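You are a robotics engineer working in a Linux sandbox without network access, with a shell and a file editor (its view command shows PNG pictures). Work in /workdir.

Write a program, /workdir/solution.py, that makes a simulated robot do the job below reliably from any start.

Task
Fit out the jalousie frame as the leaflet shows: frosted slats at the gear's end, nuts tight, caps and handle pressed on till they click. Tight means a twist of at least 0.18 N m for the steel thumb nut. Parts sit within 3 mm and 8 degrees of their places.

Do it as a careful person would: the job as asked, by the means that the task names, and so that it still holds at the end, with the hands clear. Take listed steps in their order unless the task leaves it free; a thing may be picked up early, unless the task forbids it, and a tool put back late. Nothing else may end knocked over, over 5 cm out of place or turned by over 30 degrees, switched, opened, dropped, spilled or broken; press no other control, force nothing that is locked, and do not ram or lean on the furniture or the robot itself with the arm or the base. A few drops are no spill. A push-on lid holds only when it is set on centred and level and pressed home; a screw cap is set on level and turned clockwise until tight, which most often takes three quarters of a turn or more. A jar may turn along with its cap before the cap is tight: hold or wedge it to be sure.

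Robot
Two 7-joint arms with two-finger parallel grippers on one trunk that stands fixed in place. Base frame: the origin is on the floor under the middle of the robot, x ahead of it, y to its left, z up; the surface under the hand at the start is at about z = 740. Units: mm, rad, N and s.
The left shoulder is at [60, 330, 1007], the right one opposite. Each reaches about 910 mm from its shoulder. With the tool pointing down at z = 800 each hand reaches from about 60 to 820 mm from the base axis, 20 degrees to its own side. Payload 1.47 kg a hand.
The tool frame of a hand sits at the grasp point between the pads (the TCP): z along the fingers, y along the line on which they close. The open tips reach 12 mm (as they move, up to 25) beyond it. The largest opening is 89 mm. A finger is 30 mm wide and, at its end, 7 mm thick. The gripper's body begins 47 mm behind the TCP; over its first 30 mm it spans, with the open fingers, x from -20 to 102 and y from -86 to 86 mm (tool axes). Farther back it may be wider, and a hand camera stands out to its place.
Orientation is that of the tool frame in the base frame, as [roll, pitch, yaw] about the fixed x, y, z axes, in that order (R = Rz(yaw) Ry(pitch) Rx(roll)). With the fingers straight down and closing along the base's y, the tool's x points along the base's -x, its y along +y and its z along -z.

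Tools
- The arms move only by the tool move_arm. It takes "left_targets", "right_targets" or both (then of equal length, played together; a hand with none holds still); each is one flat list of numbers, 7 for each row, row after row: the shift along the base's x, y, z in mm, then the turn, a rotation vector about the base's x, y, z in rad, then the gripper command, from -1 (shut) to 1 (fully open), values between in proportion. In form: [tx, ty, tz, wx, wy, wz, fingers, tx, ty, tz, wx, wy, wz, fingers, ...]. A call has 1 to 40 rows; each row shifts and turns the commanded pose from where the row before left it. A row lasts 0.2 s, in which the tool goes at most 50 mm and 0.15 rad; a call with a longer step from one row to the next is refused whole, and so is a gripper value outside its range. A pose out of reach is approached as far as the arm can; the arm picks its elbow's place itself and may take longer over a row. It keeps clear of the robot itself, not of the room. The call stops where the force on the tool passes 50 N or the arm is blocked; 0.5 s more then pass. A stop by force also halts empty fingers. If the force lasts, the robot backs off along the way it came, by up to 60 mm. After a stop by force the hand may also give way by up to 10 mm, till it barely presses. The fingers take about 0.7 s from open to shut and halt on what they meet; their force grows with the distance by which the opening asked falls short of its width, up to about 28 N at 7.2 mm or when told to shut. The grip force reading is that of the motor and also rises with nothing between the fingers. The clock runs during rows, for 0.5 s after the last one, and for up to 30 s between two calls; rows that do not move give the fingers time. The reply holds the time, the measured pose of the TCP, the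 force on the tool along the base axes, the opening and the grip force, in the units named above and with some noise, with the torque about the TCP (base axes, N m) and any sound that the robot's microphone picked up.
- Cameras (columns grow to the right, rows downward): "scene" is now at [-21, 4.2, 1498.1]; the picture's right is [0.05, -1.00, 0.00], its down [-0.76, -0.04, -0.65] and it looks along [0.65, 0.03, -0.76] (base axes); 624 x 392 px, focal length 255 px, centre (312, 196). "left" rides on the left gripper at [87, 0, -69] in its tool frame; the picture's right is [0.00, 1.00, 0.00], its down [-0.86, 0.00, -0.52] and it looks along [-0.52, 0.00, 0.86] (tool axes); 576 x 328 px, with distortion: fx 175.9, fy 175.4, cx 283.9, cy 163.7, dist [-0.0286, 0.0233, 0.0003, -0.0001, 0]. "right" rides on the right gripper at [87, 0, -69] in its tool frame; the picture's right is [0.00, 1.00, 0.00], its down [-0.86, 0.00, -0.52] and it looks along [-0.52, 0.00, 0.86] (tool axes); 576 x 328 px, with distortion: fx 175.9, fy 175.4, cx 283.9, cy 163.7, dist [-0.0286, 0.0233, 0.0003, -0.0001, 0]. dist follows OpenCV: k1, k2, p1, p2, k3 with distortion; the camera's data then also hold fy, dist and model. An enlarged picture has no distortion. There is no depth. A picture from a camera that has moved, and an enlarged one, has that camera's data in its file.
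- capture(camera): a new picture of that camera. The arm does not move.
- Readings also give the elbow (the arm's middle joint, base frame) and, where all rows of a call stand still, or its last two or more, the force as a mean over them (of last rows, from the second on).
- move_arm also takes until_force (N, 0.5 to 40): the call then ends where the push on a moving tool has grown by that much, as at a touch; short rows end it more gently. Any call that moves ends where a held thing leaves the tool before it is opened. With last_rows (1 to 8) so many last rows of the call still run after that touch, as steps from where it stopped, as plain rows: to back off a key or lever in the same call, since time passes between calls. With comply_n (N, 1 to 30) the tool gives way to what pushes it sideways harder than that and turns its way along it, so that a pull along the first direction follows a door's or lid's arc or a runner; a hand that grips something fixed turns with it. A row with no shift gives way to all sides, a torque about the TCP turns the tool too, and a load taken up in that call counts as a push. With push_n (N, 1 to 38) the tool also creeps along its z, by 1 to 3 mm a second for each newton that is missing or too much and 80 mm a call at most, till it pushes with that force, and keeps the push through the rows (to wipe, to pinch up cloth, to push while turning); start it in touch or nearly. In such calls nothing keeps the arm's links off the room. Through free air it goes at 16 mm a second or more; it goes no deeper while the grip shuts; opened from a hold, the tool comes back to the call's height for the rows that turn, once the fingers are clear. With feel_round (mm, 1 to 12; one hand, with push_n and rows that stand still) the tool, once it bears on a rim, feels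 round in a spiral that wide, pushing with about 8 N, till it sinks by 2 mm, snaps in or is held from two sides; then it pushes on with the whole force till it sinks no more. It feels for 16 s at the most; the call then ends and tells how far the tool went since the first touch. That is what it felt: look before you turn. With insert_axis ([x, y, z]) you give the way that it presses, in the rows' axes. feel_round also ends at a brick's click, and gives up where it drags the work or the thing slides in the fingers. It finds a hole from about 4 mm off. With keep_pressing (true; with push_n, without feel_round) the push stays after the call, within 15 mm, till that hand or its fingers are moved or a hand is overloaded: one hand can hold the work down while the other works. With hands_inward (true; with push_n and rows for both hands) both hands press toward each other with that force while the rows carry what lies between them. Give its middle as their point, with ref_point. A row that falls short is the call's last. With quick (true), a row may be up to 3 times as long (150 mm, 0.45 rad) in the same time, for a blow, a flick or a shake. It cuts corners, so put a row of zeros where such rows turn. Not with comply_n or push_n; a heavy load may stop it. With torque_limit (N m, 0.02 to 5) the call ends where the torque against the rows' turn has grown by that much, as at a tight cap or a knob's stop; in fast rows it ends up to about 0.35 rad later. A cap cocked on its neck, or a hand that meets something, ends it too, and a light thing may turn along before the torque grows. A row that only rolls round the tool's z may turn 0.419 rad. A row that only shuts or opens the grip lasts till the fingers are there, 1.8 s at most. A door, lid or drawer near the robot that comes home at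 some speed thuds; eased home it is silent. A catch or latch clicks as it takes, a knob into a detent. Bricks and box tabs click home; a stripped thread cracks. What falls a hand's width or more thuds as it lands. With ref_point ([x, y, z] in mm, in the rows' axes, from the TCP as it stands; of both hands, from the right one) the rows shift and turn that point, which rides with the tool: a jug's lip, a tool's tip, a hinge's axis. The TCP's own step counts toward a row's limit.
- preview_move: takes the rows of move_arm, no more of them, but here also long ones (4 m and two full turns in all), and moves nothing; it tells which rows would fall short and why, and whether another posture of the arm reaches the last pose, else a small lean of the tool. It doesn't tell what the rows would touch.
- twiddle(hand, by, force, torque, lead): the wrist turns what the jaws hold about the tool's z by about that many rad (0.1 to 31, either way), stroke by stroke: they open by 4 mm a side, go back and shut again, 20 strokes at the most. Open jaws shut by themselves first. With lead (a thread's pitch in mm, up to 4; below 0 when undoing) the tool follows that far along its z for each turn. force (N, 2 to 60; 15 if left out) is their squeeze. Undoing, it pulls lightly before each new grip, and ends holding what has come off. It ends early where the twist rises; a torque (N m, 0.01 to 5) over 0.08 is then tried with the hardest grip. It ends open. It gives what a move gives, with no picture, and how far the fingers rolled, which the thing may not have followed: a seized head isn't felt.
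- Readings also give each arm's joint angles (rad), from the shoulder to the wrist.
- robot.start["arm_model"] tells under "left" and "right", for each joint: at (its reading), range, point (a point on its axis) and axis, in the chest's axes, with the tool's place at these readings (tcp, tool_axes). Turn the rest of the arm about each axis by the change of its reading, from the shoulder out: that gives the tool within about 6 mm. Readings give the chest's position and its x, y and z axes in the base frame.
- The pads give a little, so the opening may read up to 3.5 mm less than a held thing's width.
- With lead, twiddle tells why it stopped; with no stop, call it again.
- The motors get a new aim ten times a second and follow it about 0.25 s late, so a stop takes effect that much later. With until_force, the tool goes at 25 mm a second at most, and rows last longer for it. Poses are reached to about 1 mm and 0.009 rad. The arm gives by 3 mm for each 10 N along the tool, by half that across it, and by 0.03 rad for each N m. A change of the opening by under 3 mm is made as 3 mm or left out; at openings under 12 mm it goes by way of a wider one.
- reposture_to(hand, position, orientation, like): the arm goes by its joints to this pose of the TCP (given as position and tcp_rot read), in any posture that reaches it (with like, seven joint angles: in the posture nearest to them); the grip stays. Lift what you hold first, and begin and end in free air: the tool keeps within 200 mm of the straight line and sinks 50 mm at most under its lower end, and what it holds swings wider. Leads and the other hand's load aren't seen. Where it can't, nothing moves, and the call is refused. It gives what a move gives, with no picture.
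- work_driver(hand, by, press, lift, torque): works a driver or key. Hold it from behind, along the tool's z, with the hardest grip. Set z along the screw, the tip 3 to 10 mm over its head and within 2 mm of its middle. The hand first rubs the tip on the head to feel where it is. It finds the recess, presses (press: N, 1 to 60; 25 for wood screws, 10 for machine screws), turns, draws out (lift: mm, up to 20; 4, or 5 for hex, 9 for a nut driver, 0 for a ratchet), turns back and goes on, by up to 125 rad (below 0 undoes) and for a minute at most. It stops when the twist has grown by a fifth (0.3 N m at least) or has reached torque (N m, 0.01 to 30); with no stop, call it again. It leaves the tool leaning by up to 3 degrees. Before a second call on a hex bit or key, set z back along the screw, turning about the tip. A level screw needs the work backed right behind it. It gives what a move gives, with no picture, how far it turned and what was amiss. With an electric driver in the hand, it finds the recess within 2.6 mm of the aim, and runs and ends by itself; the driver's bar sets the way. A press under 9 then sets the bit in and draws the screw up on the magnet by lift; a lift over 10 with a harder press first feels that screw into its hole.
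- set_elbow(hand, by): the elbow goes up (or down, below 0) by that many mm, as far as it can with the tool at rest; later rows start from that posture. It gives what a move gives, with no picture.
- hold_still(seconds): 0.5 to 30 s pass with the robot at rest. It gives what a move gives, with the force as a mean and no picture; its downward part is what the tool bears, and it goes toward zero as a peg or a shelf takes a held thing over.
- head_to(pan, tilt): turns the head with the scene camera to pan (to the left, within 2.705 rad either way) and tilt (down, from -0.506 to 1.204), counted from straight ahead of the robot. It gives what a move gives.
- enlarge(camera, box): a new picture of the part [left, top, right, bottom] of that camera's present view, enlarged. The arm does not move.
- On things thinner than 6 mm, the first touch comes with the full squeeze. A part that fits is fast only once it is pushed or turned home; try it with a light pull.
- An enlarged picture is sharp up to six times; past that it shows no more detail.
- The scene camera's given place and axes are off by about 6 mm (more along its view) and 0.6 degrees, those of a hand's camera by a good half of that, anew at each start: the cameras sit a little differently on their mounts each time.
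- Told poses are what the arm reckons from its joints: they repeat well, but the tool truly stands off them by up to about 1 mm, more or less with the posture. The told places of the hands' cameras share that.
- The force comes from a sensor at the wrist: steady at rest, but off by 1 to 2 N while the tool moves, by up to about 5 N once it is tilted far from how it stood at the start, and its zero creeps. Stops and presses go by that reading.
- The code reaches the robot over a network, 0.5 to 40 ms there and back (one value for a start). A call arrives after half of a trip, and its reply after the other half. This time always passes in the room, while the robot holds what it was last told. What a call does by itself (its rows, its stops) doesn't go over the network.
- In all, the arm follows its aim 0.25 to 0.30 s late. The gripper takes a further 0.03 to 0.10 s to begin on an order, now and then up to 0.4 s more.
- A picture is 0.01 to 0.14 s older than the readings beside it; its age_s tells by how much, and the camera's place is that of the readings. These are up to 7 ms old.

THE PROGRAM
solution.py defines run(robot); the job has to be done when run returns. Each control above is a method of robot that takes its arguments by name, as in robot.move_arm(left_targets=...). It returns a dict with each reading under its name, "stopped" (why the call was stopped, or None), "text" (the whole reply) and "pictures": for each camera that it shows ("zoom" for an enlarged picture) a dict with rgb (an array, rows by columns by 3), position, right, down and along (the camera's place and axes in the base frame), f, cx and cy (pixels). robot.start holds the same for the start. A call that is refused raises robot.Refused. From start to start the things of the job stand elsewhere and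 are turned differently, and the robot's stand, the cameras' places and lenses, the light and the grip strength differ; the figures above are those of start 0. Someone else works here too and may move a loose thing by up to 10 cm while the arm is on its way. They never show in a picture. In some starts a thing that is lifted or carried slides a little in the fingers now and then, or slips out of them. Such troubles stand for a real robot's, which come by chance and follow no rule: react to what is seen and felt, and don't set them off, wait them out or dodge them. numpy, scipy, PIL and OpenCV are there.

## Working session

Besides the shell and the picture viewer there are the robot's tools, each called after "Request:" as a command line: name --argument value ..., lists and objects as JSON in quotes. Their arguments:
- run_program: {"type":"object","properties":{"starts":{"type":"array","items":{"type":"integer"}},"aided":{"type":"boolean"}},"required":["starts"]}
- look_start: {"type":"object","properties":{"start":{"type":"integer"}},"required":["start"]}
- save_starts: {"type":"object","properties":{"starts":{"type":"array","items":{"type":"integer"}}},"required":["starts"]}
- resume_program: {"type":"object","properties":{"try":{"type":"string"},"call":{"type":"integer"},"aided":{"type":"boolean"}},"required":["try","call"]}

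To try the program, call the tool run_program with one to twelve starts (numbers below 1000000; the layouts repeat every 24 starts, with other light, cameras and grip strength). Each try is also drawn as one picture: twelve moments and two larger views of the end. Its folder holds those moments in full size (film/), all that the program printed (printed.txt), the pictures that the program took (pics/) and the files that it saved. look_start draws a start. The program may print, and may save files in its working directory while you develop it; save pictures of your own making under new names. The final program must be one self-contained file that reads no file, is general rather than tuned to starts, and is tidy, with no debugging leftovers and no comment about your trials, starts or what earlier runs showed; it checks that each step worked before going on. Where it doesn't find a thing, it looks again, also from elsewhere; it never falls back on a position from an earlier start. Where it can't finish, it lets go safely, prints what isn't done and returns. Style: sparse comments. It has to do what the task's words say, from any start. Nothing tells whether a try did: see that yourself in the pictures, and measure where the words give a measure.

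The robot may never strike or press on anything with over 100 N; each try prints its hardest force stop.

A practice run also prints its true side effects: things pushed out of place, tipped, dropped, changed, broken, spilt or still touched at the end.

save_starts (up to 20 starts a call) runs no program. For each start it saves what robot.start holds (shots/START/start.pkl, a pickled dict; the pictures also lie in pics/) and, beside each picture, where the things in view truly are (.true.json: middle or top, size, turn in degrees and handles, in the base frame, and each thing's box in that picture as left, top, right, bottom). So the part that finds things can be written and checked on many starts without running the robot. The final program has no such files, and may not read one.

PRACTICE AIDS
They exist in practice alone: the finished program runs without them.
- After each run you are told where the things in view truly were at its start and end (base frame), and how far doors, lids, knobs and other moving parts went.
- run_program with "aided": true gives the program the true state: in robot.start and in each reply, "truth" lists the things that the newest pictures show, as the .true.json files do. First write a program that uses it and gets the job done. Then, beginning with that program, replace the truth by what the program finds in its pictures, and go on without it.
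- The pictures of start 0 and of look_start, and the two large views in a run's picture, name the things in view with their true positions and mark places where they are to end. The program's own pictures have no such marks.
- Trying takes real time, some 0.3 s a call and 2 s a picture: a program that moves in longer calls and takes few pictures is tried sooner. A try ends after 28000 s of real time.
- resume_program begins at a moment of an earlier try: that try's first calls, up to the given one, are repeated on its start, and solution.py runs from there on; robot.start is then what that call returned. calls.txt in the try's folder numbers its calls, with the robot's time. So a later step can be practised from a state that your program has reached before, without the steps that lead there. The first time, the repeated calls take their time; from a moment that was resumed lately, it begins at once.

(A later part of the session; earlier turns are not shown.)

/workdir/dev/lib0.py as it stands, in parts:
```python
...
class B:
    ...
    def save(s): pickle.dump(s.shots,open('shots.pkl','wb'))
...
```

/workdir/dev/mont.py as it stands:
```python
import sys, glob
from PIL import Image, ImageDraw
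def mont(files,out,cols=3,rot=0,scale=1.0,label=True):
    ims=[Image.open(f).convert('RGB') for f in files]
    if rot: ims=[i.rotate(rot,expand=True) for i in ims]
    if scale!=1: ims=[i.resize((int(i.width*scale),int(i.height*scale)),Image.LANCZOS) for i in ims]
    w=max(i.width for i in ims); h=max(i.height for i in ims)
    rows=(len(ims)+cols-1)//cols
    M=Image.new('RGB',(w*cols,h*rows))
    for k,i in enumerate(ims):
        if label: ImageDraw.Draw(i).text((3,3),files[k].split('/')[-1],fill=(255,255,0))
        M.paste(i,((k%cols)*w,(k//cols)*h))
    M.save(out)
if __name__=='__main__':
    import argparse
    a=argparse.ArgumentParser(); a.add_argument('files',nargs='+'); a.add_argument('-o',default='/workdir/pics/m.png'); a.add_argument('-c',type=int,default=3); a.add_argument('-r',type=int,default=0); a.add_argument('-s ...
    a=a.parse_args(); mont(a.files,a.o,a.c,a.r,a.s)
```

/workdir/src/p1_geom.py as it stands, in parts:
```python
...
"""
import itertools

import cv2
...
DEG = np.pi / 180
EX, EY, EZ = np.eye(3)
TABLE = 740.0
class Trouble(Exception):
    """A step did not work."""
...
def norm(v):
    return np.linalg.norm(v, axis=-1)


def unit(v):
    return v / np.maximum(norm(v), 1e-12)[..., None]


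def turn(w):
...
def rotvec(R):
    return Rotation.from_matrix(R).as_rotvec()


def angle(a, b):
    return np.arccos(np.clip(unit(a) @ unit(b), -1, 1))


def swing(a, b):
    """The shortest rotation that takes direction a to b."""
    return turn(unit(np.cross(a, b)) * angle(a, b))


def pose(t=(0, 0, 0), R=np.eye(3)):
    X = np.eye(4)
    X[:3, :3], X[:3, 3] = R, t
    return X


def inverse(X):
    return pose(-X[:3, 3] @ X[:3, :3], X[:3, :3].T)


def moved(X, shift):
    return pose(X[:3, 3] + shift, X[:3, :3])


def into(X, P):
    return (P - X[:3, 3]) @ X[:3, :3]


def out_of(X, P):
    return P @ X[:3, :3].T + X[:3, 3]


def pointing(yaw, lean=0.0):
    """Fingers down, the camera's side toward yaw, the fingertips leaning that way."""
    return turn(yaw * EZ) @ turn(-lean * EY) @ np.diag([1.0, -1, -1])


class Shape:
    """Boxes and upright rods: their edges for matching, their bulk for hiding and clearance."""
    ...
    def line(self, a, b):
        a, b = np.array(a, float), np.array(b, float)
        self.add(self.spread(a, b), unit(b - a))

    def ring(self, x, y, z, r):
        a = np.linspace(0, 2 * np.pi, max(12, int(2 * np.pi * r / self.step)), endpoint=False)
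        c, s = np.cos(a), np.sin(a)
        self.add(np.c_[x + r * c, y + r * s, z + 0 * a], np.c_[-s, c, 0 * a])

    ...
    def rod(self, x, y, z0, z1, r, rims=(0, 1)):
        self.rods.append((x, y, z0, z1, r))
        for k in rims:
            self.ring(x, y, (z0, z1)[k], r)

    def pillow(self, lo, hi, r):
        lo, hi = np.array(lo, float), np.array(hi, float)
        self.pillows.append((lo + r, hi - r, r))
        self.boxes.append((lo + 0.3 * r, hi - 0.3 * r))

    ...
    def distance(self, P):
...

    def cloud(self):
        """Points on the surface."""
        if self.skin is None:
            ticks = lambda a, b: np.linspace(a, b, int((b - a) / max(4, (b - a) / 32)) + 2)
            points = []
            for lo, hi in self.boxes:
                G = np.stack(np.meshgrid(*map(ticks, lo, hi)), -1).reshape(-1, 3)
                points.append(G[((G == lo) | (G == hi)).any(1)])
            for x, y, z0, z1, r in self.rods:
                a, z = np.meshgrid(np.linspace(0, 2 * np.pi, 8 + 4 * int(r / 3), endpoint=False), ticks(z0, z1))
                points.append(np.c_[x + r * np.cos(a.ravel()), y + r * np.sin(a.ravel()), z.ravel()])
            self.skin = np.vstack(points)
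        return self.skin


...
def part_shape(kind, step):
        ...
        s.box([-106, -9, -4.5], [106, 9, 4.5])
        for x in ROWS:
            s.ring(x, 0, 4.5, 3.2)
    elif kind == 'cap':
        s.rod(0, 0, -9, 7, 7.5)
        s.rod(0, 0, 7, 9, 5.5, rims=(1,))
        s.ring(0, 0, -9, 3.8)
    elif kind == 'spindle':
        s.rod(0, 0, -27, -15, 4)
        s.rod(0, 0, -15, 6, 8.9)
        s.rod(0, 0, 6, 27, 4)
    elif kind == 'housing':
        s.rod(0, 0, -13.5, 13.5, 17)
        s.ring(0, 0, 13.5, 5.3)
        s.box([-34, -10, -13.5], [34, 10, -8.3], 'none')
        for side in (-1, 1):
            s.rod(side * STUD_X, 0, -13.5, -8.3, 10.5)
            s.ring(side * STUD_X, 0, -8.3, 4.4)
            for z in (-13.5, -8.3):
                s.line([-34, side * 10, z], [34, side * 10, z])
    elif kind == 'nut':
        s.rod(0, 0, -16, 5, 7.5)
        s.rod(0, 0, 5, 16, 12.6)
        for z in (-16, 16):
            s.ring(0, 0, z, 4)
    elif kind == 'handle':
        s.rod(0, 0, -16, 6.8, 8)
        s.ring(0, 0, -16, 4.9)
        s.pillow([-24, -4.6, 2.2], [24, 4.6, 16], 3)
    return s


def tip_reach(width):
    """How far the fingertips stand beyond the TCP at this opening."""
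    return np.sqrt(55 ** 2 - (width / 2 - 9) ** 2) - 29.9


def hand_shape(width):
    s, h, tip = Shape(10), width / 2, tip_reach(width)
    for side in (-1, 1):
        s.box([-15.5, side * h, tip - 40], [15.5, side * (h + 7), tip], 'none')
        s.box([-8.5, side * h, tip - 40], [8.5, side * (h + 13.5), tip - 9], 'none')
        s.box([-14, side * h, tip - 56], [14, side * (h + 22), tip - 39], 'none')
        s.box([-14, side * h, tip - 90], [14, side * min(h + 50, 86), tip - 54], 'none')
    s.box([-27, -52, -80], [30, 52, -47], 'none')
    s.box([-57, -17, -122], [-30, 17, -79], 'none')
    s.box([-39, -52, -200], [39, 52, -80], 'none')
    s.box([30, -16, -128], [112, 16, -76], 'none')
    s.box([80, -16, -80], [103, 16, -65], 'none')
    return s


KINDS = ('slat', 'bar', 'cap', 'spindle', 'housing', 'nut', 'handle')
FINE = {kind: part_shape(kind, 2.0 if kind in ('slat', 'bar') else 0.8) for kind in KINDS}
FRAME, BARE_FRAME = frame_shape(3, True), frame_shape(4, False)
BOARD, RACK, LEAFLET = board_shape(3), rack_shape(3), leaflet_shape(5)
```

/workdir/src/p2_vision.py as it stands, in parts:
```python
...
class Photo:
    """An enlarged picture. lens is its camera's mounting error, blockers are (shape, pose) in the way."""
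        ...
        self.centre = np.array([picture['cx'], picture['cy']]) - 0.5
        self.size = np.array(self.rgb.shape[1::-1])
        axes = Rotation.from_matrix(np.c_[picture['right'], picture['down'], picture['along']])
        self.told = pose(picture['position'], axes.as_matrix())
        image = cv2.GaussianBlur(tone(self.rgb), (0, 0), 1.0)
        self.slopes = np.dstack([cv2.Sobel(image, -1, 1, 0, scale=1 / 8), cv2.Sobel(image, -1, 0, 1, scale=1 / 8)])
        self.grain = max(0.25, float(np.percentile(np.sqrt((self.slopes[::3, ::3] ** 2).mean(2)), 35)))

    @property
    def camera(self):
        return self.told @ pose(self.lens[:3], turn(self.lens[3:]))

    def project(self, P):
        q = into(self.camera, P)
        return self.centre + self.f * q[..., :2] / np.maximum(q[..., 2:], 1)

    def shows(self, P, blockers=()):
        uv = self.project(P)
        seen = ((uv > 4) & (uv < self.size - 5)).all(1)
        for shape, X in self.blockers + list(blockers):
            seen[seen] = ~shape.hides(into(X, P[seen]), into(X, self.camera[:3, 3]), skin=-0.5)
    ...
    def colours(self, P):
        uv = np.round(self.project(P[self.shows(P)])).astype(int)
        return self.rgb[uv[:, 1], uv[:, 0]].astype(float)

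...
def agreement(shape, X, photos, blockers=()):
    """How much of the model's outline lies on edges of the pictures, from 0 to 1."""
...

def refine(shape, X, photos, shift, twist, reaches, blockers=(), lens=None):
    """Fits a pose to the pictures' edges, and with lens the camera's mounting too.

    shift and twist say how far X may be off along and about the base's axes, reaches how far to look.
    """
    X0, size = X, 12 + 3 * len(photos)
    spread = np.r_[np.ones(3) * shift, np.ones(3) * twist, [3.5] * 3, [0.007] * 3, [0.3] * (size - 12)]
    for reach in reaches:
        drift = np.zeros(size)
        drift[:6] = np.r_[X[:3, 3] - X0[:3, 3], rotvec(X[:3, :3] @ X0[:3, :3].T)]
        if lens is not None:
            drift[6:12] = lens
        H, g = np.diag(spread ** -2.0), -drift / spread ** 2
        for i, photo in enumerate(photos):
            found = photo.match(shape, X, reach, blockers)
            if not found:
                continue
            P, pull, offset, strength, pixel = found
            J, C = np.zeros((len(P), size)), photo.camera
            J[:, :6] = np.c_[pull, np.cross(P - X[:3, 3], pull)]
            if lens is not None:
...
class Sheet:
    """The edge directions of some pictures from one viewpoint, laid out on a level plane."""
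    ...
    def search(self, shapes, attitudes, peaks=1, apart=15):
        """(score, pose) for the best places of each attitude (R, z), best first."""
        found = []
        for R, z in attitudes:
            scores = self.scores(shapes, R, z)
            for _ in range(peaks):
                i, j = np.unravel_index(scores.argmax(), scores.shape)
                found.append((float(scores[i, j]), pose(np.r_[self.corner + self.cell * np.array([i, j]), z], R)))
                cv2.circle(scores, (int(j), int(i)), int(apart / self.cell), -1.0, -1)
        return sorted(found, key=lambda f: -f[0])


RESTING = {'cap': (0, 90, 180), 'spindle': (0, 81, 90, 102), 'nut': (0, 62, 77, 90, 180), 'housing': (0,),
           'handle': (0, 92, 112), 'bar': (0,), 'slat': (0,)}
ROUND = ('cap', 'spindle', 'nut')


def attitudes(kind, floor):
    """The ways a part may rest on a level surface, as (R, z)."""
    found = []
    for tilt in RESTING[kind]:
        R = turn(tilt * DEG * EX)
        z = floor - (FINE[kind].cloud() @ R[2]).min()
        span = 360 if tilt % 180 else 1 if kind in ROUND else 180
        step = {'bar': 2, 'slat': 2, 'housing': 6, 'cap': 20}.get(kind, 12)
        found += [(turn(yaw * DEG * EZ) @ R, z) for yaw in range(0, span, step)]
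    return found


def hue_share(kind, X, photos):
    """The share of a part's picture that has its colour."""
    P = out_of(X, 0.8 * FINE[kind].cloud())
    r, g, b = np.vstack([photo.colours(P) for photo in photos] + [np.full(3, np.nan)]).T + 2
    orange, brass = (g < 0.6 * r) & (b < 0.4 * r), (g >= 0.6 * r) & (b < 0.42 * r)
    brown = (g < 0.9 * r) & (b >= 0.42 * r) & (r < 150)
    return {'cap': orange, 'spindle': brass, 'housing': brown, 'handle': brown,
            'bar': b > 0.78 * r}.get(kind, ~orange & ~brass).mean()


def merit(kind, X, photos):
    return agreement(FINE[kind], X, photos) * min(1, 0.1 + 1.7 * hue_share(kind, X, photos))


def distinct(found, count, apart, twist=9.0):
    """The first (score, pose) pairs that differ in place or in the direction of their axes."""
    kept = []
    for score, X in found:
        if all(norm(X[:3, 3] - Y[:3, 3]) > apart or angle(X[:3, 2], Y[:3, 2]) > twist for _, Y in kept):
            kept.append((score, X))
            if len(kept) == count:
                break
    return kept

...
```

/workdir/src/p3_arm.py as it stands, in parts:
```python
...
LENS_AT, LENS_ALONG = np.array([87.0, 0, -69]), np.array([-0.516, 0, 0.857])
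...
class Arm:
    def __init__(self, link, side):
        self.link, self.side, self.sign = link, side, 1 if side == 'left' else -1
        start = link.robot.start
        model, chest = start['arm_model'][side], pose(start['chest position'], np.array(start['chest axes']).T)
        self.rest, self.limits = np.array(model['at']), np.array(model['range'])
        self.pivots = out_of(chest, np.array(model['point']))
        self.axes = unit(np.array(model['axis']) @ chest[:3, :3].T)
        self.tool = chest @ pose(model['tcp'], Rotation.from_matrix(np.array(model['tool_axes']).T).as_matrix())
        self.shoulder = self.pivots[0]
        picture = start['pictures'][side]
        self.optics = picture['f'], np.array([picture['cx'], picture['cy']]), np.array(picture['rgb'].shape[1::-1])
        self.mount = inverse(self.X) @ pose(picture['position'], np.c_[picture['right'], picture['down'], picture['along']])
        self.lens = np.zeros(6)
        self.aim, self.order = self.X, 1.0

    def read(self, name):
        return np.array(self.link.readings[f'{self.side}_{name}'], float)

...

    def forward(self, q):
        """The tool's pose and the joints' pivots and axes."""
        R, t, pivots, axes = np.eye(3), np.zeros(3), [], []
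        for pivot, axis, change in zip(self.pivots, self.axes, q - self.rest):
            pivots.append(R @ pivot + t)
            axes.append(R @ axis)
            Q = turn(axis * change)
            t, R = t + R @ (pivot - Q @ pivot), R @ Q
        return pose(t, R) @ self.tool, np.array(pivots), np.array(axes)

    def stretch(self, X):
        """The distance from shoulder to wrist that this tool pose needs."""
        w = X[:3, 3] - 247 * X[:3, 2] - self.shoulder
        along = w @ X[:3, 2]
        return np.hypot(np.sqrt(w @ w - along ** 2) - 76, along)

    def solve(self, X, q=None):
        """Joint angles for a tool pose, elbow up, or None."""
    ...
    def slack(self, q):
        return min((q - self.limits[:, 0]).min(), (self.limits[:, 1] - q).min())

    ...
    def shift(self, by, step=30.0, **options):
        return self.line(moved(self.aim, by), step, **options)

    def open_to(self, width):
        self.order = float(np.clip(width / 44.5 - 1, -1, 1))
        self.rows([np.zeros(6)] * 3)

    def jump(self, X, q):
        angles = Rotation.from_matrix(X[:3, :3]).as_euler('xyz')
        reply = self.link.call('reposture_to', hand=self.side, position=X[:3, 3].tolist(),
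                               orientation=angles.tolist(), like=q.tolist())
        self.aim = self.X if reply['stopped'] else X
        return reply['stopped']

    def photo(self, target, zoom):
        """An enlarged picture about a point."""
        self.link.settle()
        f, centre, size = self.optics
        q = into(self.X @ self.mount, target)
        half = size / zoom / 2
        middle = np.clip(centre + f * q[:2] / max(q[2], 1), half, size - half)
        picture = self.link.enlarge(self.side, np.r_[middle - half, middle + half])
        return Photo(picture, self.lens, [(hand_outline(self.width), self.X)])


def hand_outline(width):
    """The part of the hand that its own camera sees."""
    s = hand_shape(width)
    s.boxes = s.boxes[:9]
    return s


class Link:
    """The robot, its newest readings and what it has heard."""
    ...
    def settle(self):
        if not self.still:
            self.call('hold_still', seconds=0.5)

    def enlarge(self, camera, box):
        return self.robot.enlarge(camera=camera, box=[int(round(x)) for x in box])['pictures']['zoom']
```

```bash
cd /workdir/src; python3 - <<'E'
import re
s=open('p1_geom.py').read()
s=s.replace("""        s.rod(0, 0, -27, -15, 4)
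        s.rod(0, 0, -15, 6, 8.9)
        s.rod(0, 0, 6, 27, 4)
""","""        s.rod(0, 0, -26.8, -15, 3.9)
        s.rod(0, 0, -15, 6, 8.9)
        s.rod(0, 0, 6, 26.6, 3.9)
        s.rod(0, 0, -28, 28, 2.8, sides=False)
""")
s=s.replace("""            s.ring(0, 0, z, 4)""","""            s.ring(0, 0, z, 3.5)""")
s=s.replace("""        s.rod(0, 0, -16, 6.8, 8)
        s.ring(0, 0, -16, 4.9)
        s.pillow([-24, -4.6, 2.2], [24, 4.6, 16], 3)""","""        s.rod(0, 0, -16, 6.3, 7.9)
        s.ring(0, 0, -16, 4.5)
        s.pillow([-23.9, -4, 2], [23.9, 4, 16], 3)""")
s=s.replace("s.rod(0, 0, -28, 28, 2.8, sides=False)","s.rod(0, 0, -28, 28, 2.8)")
s=s.replace("""    def cloud(self):""","""    def bounds(self):
        return self.cloud().min(0), self.cloud().max(0)

    def cloud(self):""")
s=s.replace("""def hand_shape(width):""","""@functools.lru_cache(None)
def hand_shape(width):""")
s=s.replace("import itertools\n","import functools\nimport itertools\n")
s=s.replace("""KINDS = (""","""KINDS = (""")
open('p1_geom.py','w').write(s)

s=open('p2_vision.py').read()
s=s[:s.index("\n\nRESTING")]+"\n"
s=s.replace("def refine(shape, X, photos, shift, twist, reaches, blockers=(), lens=None):","def refine(shape, X, photos, shift, twist, reaches, blockers=(), lens=None, axes=np.eye(3)):")
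s=s.replace("along and about the base's axes, reaches","along and about the axes, reaches")
s=s.replace("""    for reach in reaches:
        drift""","""    basis = np.eye(size)
    basis[:3, :3] = basis[3:6, 3:6] = axes
    prior = basis @ np.diag(spread ** -2.0) @ basis.T
    for reach in reaches:
        drift""")
s=s.replace("H, g = np.diag(spread ** -2.0), -drift / spread ** 2","H, g = prior.copy(), -prior @ drift")
s=s.rstrip()+'''


RESTING = {'cap': (0, 90, 180), 'spindle': (0, 81, 90, 102), 'nut': (0, 62, 77, 90, 180), 'housing': (0,),
           'handle': (0, 92, 112), 'bar': (0,), 'slat': (0,)}
ROUND = ('cap', 'spindle', 'nut')


def lowest(kind, X):
    return (FINE[kind].cloud() @ X[2, :3]).min() + X[2, 3]


def attitudes(kind, floor):
    """The ways a part may rest on a level surface, as (R, z)."""
    found = []
    for tilt in RESTING[kind]:
        R = turn(tilt * DEG * EX)
        span = 360 if tilt % 180 else 1 if kind in ROUND else 180
        step = {'bar': 2, 'slat': 2, 'housing': 6, 'cap': 20}.get(kind, 12)
        found += [(turn(yaw * DEG * EZ) @ R, floor - lowest(kind, pose(R=R))) for yaw in range(0, span, step)]
    return found


def hue_share(kind, X, photos):
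    """The share of a part's picture that has its colour."""
    P = out_of(X, 0.8 * FINE[kind].cloud())
    r, g, b = np.vstack([photo.colours(P) for photo in photos] + [np.full(3, np.nan)]).T + 2
    orange, brass = (g < 0.6 * r) & (b < 0.4 * r), (g >= 0.6 * r) & (b < 0.42 * r)
    brown = (g < 0.9 * r) & (b >= 0.42 * r) & (r < 150)
    return {'cap': orange, 'spindle': brass, 'housing': brown, 'handle': brown}.get(kind, ~orange & ~brass).mean()


def merit(kind, X, photos, blockers=()):
    return agreement(FINE[kind], X, photos, blockers) * min(1, 0.1 + 1.8 * hue_share(kind, X, photos))


def best_first(found):
    return sorted(found, key=lambda f: -f[0])


def distinct(found, count, apart, twist=9.0):
    """The best (score, pose) pairs that differ in place or in the direction of their axes."""
    kept = []
    for score, X in best_first(found):
        if all(norm(X[:3, 3] - Y[:3, 3]) > apart or angle(X[:3, 2], Y[:3, 2]) > twist for _, Y in kept):
            kept.append((score, X))
            if len(kept) == count:
                break
    return kept


def along_ray(X, eye, z):
    """X moved along the line of sight to height z."""
    return moved(X, (eye - X[:3, 3]) * (z - X[2, 3]) / (eye[2] - X[2, 3]))


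def pinpoint(kind, photos, near, floors):
    """(merit, pose) of the part near a point, from close pictures."""
    shape, long = FINE[kind], kind in ('bar', 'slat')
    tried = []
    for photo in photos:
        sheet = Sheet([photo], near, 26, 1.2 if long else 0.7, 130 if long else 65)
        for _, X in distinct(sheet.search([(shape, np.eye(4))], attitudes(kind, floors[0])), 4, 6, 0.3):
            for floor in floors:
                Y = along_ray(X, sheet.eye, X[2, 3] + floor - floors[0])
                Y = refine(shape, Y, photos, [4, 4, 0.5], 0.2, (4, 3, 2, 1.5, 1))
                tried.append((merit(kind, Y, photos), Y))
    X = best_first(tried)[0][1]
    free = refine(shape, X, photos, 3, 0.15, (2, 1.5, 1, 0.7, 0.7))
    X = free if lowest(kind, free) > TABLE - 1.5 else X
    return merit(kind, X, photos), X
'''
s=s.replace("        return sorted(found, key=lambda f: -f[0])","        return best_first(found)")
open('p2_vision.py','w').write(s)

s=open('p3_arm.py').read()
s=s.replace("[(hand_outline(self.width), self.X)]","[(hand_outline(round(self.width)), self.X)]")
s=s.replace("""    s = hand_shape(width)
    s.boxes = s.boxes[:9]
    return s""","""    s = Shape(10)
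    s.boxes = hand_shape(width).boxes[:9]
    return s""")
s=s.replace("""        self.aim, self.order = self.X, 1.0
""","""        self.aim, self.order = self.X, 1.0
        self.home = pose([300, self.sign * 560, 1080], pointing(self.sign * 0.7))
        self.frame = self.part = self.hold = None
""")
s=s.replace("""    def forward(self, q):""","""    @property
    def joints(self):
        return self.read('joint angles')

    def forward(self, q):""")
open('p3_arm.py','w').write(s)
E
cat > p4_plan.py <<'E'


# Planning

class Part:
    def __init__(self, kind, X, frosted=False):
        self.kind, self.shape, self.X, self.frosted = kind, FINE[kind], X, frosted
        self.fitted = False

    @property
    def place(self):
        return self.X[:3, 3]

    @property
    def tilt(self):
        return angle(self.X[:3, 2], EZ)


def gap(shape, X, points, limit=40.0):
    """The least distance from a shape to the points, up to a limit."""
    lo, hi = shape.bounds()
    P = into(X, points)
    P = P[((P > lo - limit) & (P < hi + limit)).all(1)]
    return min(limit, shape.distance(P).min()) if len(P) else limit


@functools.lru_cache(None)
def hand_corners(width):
    return np.array([c for box in hand_shape(width).boxes for c in itertools.product(*zip(*box))])


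def headroom(T, width):
    return (hand_corners(width) @ T[2, :3]).min() + T[2, 3] - TABLE


def arm_gap(arm, q, points):
    """The least distance from wrist and forearm to the points and the table."""
    T, pivots, _ = arm.forward(q)
    balls = np.vstack([np.linspace(pivots[3], pivots[5], 6), T[:3, 3] - np.outer([205, 255], T[:3, 2])])
    points = points[points[:, 2] > balls[:, 2].min() - 110]
    return min([balls[:, 2].min() - TABLE] + [norm(points - ball).min() for ball in balls if len(points)]) - 62


# Where the pads hold a part: middle, closing axis (None: any across z), width, depths behind the tips, cost.
GRIPS = {
    'slat': [((0, y, 26), EX, 5, (14,), abs(y) / 60) for y in range(-90, 91, 30)],
    'bar': [((x, 0, 1), EY, 18, (4,), abs(x) / 40) for x in (0, -60, 60)],
    'cap': [((0, 0, 1), None, 15, (6, 4), 0), ((0, 0, 0), EZ, 18, (4,), 3)],
    'spindle': [((0, 0, -2), None, 18, (6, 4), 0), ((0, 0, 16), None, 8, (7, 4), 0.5), ((0, 0, 0), EZ, 56, (4,), 3)],
    'housing': [((0, 0, 6), None, 34, (8, 5), 0)],
    'nut': [((0, 0, 11), None, 25, (4, 7), 0), ((0, 0, 0), EZ, 32, (5,), 3)],
    'handle': [((0, 0, 11.5), EY, 8, (4,), 0), ((0, 0, 9), EX, 48, (4, 2.5), 0.5), ((0, 0, 0), EZ, 32, (4,), 3)],
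}
STEEPEST = {'slat': 50, 'bar': 12, 'cap': 35, 'spindle': 56, 'housing': 20, 'nut': 1, 'handle': 1}
USABLE_REACH = 641.0


class Grasp:
    """The tool's pose T on a part, and the part's pose in the tool once the pads have squared it."""

    def __init__(self, T, hold, width, cost):
        self.T, self.hold, self.width, self.cost = T, hold, width, cost
        self.lean = angle(hold[:3, 2], -EZ)
        self.opening = self.goal = self.q = self.end_q = None


def grasps(part):
    upright = part.tilt < 0.5
    for middle, axis, width, depths, cost in GRIPS[part.kind]:
        P, up = out_of(part.X, np.array(middle, float)), part.X[:3, 2]
        if axis is not None:
            axes = [part.X[:3, :3] @ axis * side for side in (-1, 1)]
        elif abs(up[2]) > 0.85:
            axes = [unit(np.cross(up, turn(yaw * DEG * EZ)[0])) for yaw in range(0, 360, 15)]
        else:
            axes = [unit(np.cross(up, EZ)) * side for side in (-1, 1)]
        for c in axes:
            if abs(c[2]) > 0.5:
                continue
            down = unit(-up if upright else c * c[2] - EZ)
            for lean in range(-65, 66, 5):
                z = turn(c * lean * DEG) @ down
                R = np.c_[np.cross(c, z), c, z]
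                skews = [(np.eye(3), 0)]
                if part.kind == 'slat':
                    skews += [(turn(part.X[:3, 1] * a * DEG), abs(a) / 2) for a in (-6, -3, 3, 6)]
                elif abs(c[2]) > 0.1:
                    skews += [(swing(c, c * [1, 1, 0]), 0.5)]
                for (rank, depth), side in itertools.product(enumerate(depths), (0, -7, 7) if lean else (0,)):
                    t = np.array([side, 0, tip_reach(width) - depth - (abs(lean) / 15 if side else 0)])
                    hold = inverse(pose(P - R @ t, R)) @ part.X
                    for Q, extra in skews:
                        price = cost + extra + 0.3 * rank + 0.3 * bool(side) + (lean / 40) ** 2
                        yield Grasp(pose(P - Q @ R @ t, Q @ R), hold, width, price)


def strain(arm, T):
    return (max(arm.stretch(T) - 610, 0) / 25) ** 2


def posture(arm, T, points):
    """Joint angles that hold the tool at T with room to rise, or None."""
    q = arm.solve(T)
    if q is not None and arm.slack(q) > 0.12 and arm_gap(arm, q, points) > 12:
        return q


def hand_gap(T, widths, points):
    return min(min(gap(hand_shape(w), T, points, 8), headroom(T, w) * 2.5) for w in widths)


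def plan(arm, part, goals, points, steepest):
    """The best grasp that takes the part to one of the goals (cost, pose), or None."""
    own = out_of(part.X, part.shape.cloud())
    options = [g for g in grasps(part) if g.lean < steepest * DEG + 1e-3
               and headroom(g.T, g.width) > 1 and arm.stretch(g.T) < USABLE_REACH]
    for g in options:
        g.cost += strain(arm, g.T) + (g.lean / 0.6) ** 2
    best, bound, ends = None, np.inf, {}
    cramped = lambda room: np.inf if room < 1 else (8 - room) ** 2 / 20
    for g in sorted(options, key=lambda g: g.cost)[:900]:
        if g.cost > bound - 0.1:
            break
        near = points[norm(points - g.T[:3, 3]) < 230]
        penalty, g.opening = min((cramped(hand_gap(g.T, (g.width, g.width + more), near)) + 6 / more, g.width + more)
                                 for more in (18, 12, 7))
        g.cost += penalty
        if g.cost > bound or gap(hand_shape(g.opening), g.T, own) < 1.5:
            continue
        g.q = posture(arm, g.T, points)
        if g.q is None:
            continue
        g.cost += (g.q[6] / 3) ** 2
        release = inverse(g.hold)
        placings = [(cost + strain(arm, G @ release), G) for cost, G in goals
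                    if arm.stretch(G @ release) < USABLE_REACH and headroom(G @ release, g.width) > 1]
        for cost, G in sorted(placings, key=lambda p: p[0]):
            if g.cost + cost > bound:
                break
            T = G @ release
            key = (g.width, *np.round(T[:3].ravel() * np.tile([20, 20, 20, 1], 3)))
            if key not in ends:
                penalty = cramped(hand_gap(T, (g.width, g.width + 9), points[norm(points - T[:3, 3]) < 230]))
                q = posture(arm, T, points) if penalty < np.inf else None
                ends[key] = (np.inf if q is None else penalty + (q[6] / 3) ** 2), q
            if g.cost + cost + ends[key][0] < bound:
                best, bound, g.goal, g.end_q = g, g.cost + cost + ends[key][0], G, ends[key][1]
    return best


def spun(G, kind):
    """The poses in which a part counts as being at G."""
    return [G @ pose(R=turn(yaw * DEG * EZ)) for yaw in range(0, 360, 15 if kind in ROUND else 180)]


def raised(arm, T, z):
    """T lifted to height z at least, and drawn in as far as the reach asks."""
    limit = max(arm.stretch(T), 625)
    U = moved(T, max(z - T[2, 3], 0) * EZ)
    while arm.stretch(U) > limit + 0.01:
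        U = moved(U, 3 * unit((arm.shoulder - U[:3, 3] + 247 * U[:3, 2]) * [1, 1, 0]))
    return U


def free_room(arm, q, points):
    """The least distance from the arm and its load to anything."""
    T, width = arm.forward(q)[0], round(arm.width)
    room = min(gap(hand_shape(width), T, points), headroom(T, width), arm_gap(arm, q, points))
    if arm.part:
        X = T @ arm.hold
        room = min(room, gap(arm.part.shape, X, points), lowest(arm.part.kind, X) - TABLE)
    return room


def passable(arm, q0, q1, points):
    count = int(np.abs(q1 - q0).max() / 0.07) + 3
    return all(free_room(arm, q, points) > 22 for q in np.linspace(q0, q1, count))
E
cat > p5_job.py <<'E'


# The job

SEATS = {'slat': 45.5, 'bar': 44.5, 'cap': 58, 'spindle': 35, 'housing': 33.5, 'nut': 41.5, 'handle': 65}
SURE = 0.42


class Job:
    def __init__(self, robot):
        self.link = Link(robot)
        self.left, self.right = Arm(self.link, 'left'), Arm(self.link, 'right')
        picture = robot.start['pictures']['scene']
        self.head = pose(picture['position'], np.c_[picture['right'], picture['down'], picture['along']])
        self.optics = picture['f'], np.array([picture['cx'], picture['cy']]), np.array(picture['rgb'].shape[1::-1])
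        self.lens = np.zeros(6)
        self.fixtures, self.parts = {}, []

    def other(self, arm):
        return self.right if arm is self.left else self.left

    def solids(self, without=None):
        return list(self.fixtures.values()) + [(part.shape, part.X) for part in self.parts if part is not without]

    def obstacles(self, without=None):
        return np.vstack([out_of(X, shape.cloud()) for shape, X in self.solids(without)] + [np.zeros(3)])

    # Moving

    def travel(self, arm, T, q):
        """Takes the tool to T, over whatever stands in between."""
        points = self.obstacles(arm.part)
        home = arm.solve(arm.home)
        for z, by_home in ((0, False), (870, False), (910, False), (960, False), (1030, False), (1030, True)):
            A, B = raised(arm, arm.aim, z), raised(arm, T, z)
            qa, qb = arm.solve(A, arm.joints) if z else arm.joints, arm.solve(B, q)
            if qa is None or qb is None:
                continue
            stops = [qa, home, qb] if by_home else [qa, qb]
            if all(passable(arm, a, b, points) for a, b in zip(stops, stops[1:])):
                break
        else:
            raise Trouble('there is no free way')
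        stopped = (z > arm.aim[2, 3] and arm.line(A) or by_home and arm.jump(arm.home, home)
                   or arm.jump(B, qb) or z > T[2, 3] and arm.line(T))
        if stopped:
            raise Trouble(stopped)

    def park(self, arm):
        if norm(arm.X[:3, 3] - arm.home[:3, 3]) > 20:
            self.travel(arm, arm.home, arm.solve(arm.home))

    # Looking

    def overview(self, target, span):
        """A scene picture about span mm wide."""
        f, centre, size = self.optics
        q = into(self.head, np.array(target, float))
        half = size / np.clip(size[0] * q[2] / f / span, 1, 6) / 2
        middle = np.clip(centre + f * q[:2] / q[2], half, size - half)
        self.link.settle()
        hands = [(hand_shape(round(arm.width)), arm.X) for arm in (self.left, self.right)]
        return Photo(self.link.enlarge('scene', np.r_[middle - half, middle + half]), self.lens, hands)

    def look(self, arm, target, offset, span, yaws=(0, -40, 40, -90, 90, -140, 140)):
        """A hand picture about span mm wide, from about offset (outward, leftward, up) of the target."""
        self.park(self.other(arm))
        if arm.width < 80:
            arm.open_to(89)
        out = unit((target - arm.shoulder) * [1, 1, 0])
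        points, options = self.obstacles(), []
        for back, up, yaw, lean in itertools.product(range(0, 201, 40), (0, 40, 90), yaws, (31, 15, 0, 45, -15)):
            eye = target + (offset[0] - back) * out + offset[1] * np.cross(EZ, out) + (offset[2] + up) * EZ
            R = pointing(np.arctan2(out[1], out[0]) + yaw * DEG, lean * DEG)
            T, ray = pose(eye - R @ LENS_AT, R), unit(target - eye) @ R
            if arm.stretch(T) < 630 and abs(ray[1]) < 0.6 and -0.62 < ray[0] < 0.1:
                options.append((back / 40 + up / 40 + abs(yaw - yaws[0]) / 60 + 2 * angle(ray, LENS_ALONG), T))
        for _, T in sorted(options, key=lambda o: o[0])[:60]:
            q = posture(arm, T, points)
            if q is not None and free_room(arm, q, points) > 28:
                self.travel(arm, T, q)
                return arm.photo(target, span)
        raise Trouble('there is no place to look from')

    def find_frame(self):
        for span in (1050, 1500):
            photo = self.overview([700, 50, 800], span)
            turns = [(turn(yaw * DEG * EZ), TABLE) for yaw in np.arange(-12, 13, 1.5)]
            F = Sheet([photo], [670, 40, 775], span / 5, 3, 300).search([(BARE_FRAME, np.eye(4))], turns)[0][1]
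            F = refine(BARE_FRAME, F, [photo], [8, 8, 0.1], [0.01, 0.01, 0.05], (9, 6, 4, 3))
            if agreement(BARE_FRAME, F, [photo]) > 0.25:
                F = pose(F[:3, 3], turn(rotvec(F[:3, :3]) * EZ))
                self.fixtures['frame'] = FRAME, F
                self.find_leaflet(photo, F)
                return photo
        raise Trouble('the frame is not to be seen')

    def find_leaflet(self, photo, F):
        leans = [(F[:3, :3] @ turn(yaw * DEG * EZ) @ turn(0.5 * EY), TABLE) for yaw in range(-20, 21, 2)]
        sheet = Sheet([photo], out_of(F, np.array([210, 0, 0])), [60, 120], 3, 620)
        X = sheet.search([(LEAFLET, np.eye(4))], leans)[0][1]
        self.fixtures['leaflet'] = LEAFLET, refine(LEAFLET, X, [photo], [8, 8, 0.5], 0.03, (9, 6, 4, 3))

    def calibrate(self, arm):
        """Finds the frame as this arm reckons it, and how its camera sits."""
        F = self.fixtures['frame'][1]
        middle, photos = out_of(F, np.array([0, 15.0 * arm.sign, 35])), []
        for offset, yaws in (((0, 0, 290), (0,)), ((-110, 0, 260), (140, 110, 90)), ((-110, 0, 260), (-140, -110, -90)),
                             ((-60, 120, 250), (60, 30)), ((-60, -120, 250), (-60, -30))):
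            try:
                photos.append(self.look(arm, middle, offset, 620, yaws))
            except Trouble:
                continue
        if len(photos) > 2:
            turns = [(turn(yaw * DEG * EZ) @ F[:3, :3], TABLE) for yaw in range(-3, 4)]
            F = Sheet(photos[:1], F[:3, 3] + 35 * EZ, 30, 2, 300).search([(BARE_FRAME, np.eye(4))], turns)[0][1]
            for shape, reaches in ((BARE_FRAME, (14, 12, 9, 7, 5, 4)), (FRAME, (3, 3, 2, 2, 2, 2))):
                F = refine(shape, F, photos, [10, 10, 0.3], [1e-4, 1e-4, 0.03], reaches, lens=arm.lens)
        if len(photos) < 3 or agreement(FRAME, F, photos) < 0.5:
            raise Trouble(f'the {arm.side} camera does not make out the frame')
        arm.frame = F

    def get_bearings(self):
        for arm in (self.left, self.right):
            self.park(arm)
        photo = self.find_frame()
        seen = self.fixtures['frame'][1]
        for arm in (self.left, self.right):
            self.calibrate(arm)
        F = self.right.frame
        self.fixtures['frame'] = FRAME, F
        self.lens[3:] = rotvec(swing(into(photo.told, seen[:3, 3]), into(photo.told, F[:3, 3])))
        refine(BARE_FRAME, F, [photo], 0.1, 1e-4, (12, 9, 7, 5, 4, 3, 3), lens=self.lens)
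        self.find_leaflet(photo, F)

    def examine(self, arm, part):
        """Two close pictures of a part. Tells whether it is there."""
        span = {'slat': 430, 'bar': 400, 'housing': 200}.get(part.kind, 150)
        side = 110 if part.place[1] < arm.shoulder[1] else -110
        photos = [self.look(arm, part.place, offset, span) for offset in ((-10, 0, 230), (-50, side, 220))]
        if part.kind == 'slat':
            others = self.solids(part)
            X = refine(part.shape, part.X, photos, [4, 4, 0.5], [0.02, 0.02, 0.05], (5, 4, 3, 2, 1.5, 1.5), others)
            score = agreement(part.shape, X, photos, others)
        else:
            score, X = pinpoint(part.kind, photos, part.place, (TABLE, TABLE + (16 if part.kind == 'bar' else 9)))
        self.note('examine', part.kind, round(score, 2), X[:3, 3], angle(X[:3, 2], EZ) / DEG)
        if score > SURE:
            part.X = squared(part.kind, X)
        return score > SURE

    # Handling

    def take(self, arm, part, grasp):
        """Grips a part, after a last look from just above, and lifts it."""
        height = 30 + np.ptp(out_of(part.X, part.shape.cloud())[:, 2]) * (part.kind != 'slat') + 25 * (part.kind == 'slat')
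        hover = raised(arm, grasp.T, grasp.T[2, 3] + height)
        self.travel(arm, hover, grasp.q)
        photo, others = arm.photo(part.place, 330 if part.kind in ('slat', 'bar') else 130), self.solids(part)
        X = refine(part.shape, part.X, [photo], [2, 2, 0.2], [0.005, 0.005, 0.03], (3, 2, 1.5, 1, 1), others)
        score = merit(part.kind, X, [photo], others)
        self.note('hover', round(score, 2), X[:3, 3] - part.place, rotvec(X[:3, :3] @ part.X[:3, :3].T) / DEG)
        if score < 0.3:
            raise Trouble(f'the {part.kind} is no longer there')
        T, part.X = X @ inverse(part.X) @ grasp.T, X
        arm.open_to(grasp.opening)
        stopped = arm.line(moved(T, min(height, 25) * EZ), 10, until_force=6) or arm.line(T, 3, until_force=4)
        if stopped and norm(arm.X[:3, 3] - T[:3, 3]) > 2.5:
            arm.line(hover)
            raise Trouble(f'the fingers met something beside the {part.kind}')
        arm.open_to(0)
        self.note('grip', arm.width, grasp.width, arm.X[:3, 3] - T[:3, 3], arm.read('ft_force'))
        if not -5 < arm.width - grasp.width < 2.5:
            arm.open_to(grasp.opening)
            arm.line(hover)
            raise Trouble(f'the {part.kind} was missed')
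        arm.part, arm.hold = part, moved(grasp.hold, (T[:3, 3] - arm.X[:3, 3]) @ T[:3, :3] * [1, 0, 1])
        arm.shift(15 * EZ, 5)
        arm.line(raised(arm, arm.aim, T[2, 3] + (100 if part.kind == 'slat' else 50)), 12)

    def release(self, arm):
        part = arm.part
        part.X, arm.part = arm.X @ arm.hold, None
        arm.open_to(arm.width + 11)
        arm.shift(20 * EZ, 7)
        arm.line(raised(arm, arm.aim, arm.aim[2, 3] + 35), 20)


def squared(kind, X):
    """X set upright if it nearly is."""
    if kind == 'bar' and X[2, 2] < 0:
        X = X @ pose(R=turn(np.pi * EX))
    if angle(X[:3, 2], EZ) < 4 * DEG:
        X = pose(X[:3, 3], swing(X[:3, 2], EZ) @ X[:3, :3])
    return X
E
python3 - <<'E'
s=open('/workdir/src/p3_arm.py').read()
s=s.replace('''    def photo(self, target, zoom):
        """An enlarged picture about a point."""''','''    def photo(self, target, span):
        """An enlarged picture of a point, about span mm wide."""''')
s=s.replace("        half = size / zoom / 2\n","        half = size / np.clip(size[0] * q[2] / f / span, 1, 6) / 2\n")
open('/workdir/src/p3_arm.py','w').write(s)
E
cd /workdir; python3 dev/mont.py runs/004_start0/pics/*zoom.png -c 4 -s 0.7; ls runs/004_start0/pics/*zoom.png | wc -l
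```

```text
12
```

View /workdir/pics/m.png

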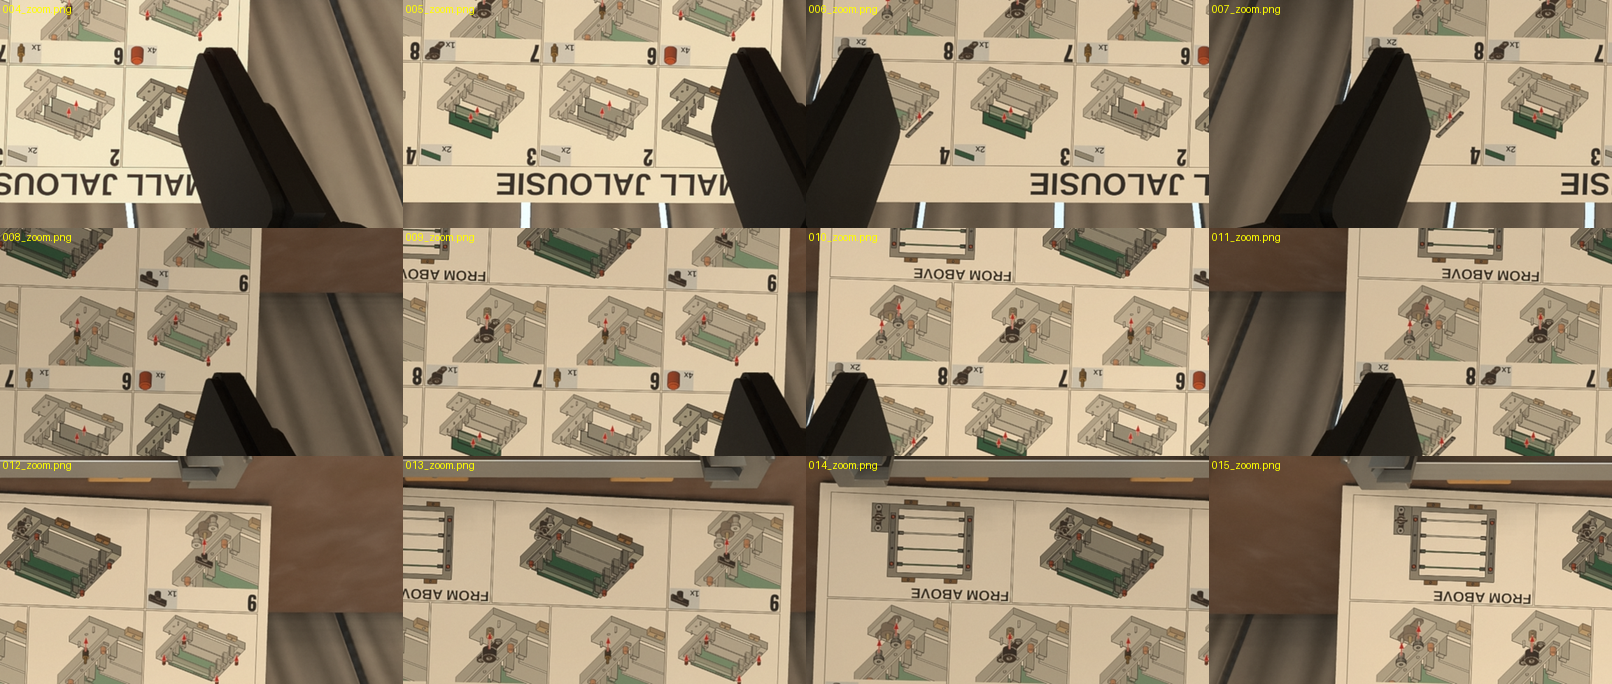

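```bash
cd /workdir; python3 - <<'E'
from PIL import Image
a=Image.open('runs/004_start0/pics/014_zoom.png').rotate(180); b=Image.open('runs/004_start0/pics/012_zoom.png').rotate(180)
M=Image.new('RGB',(1800,800))
M.paste(a.crop((330,140,500,270)).resize((850,650),Image.LANCZOS),(0,0))
M.paste(a.crop((50,130,250,270)).resize((900,630),Image.LANCZOS),(870,0))
M.save('pics/m.png')
E
```

```text
(no output)
```

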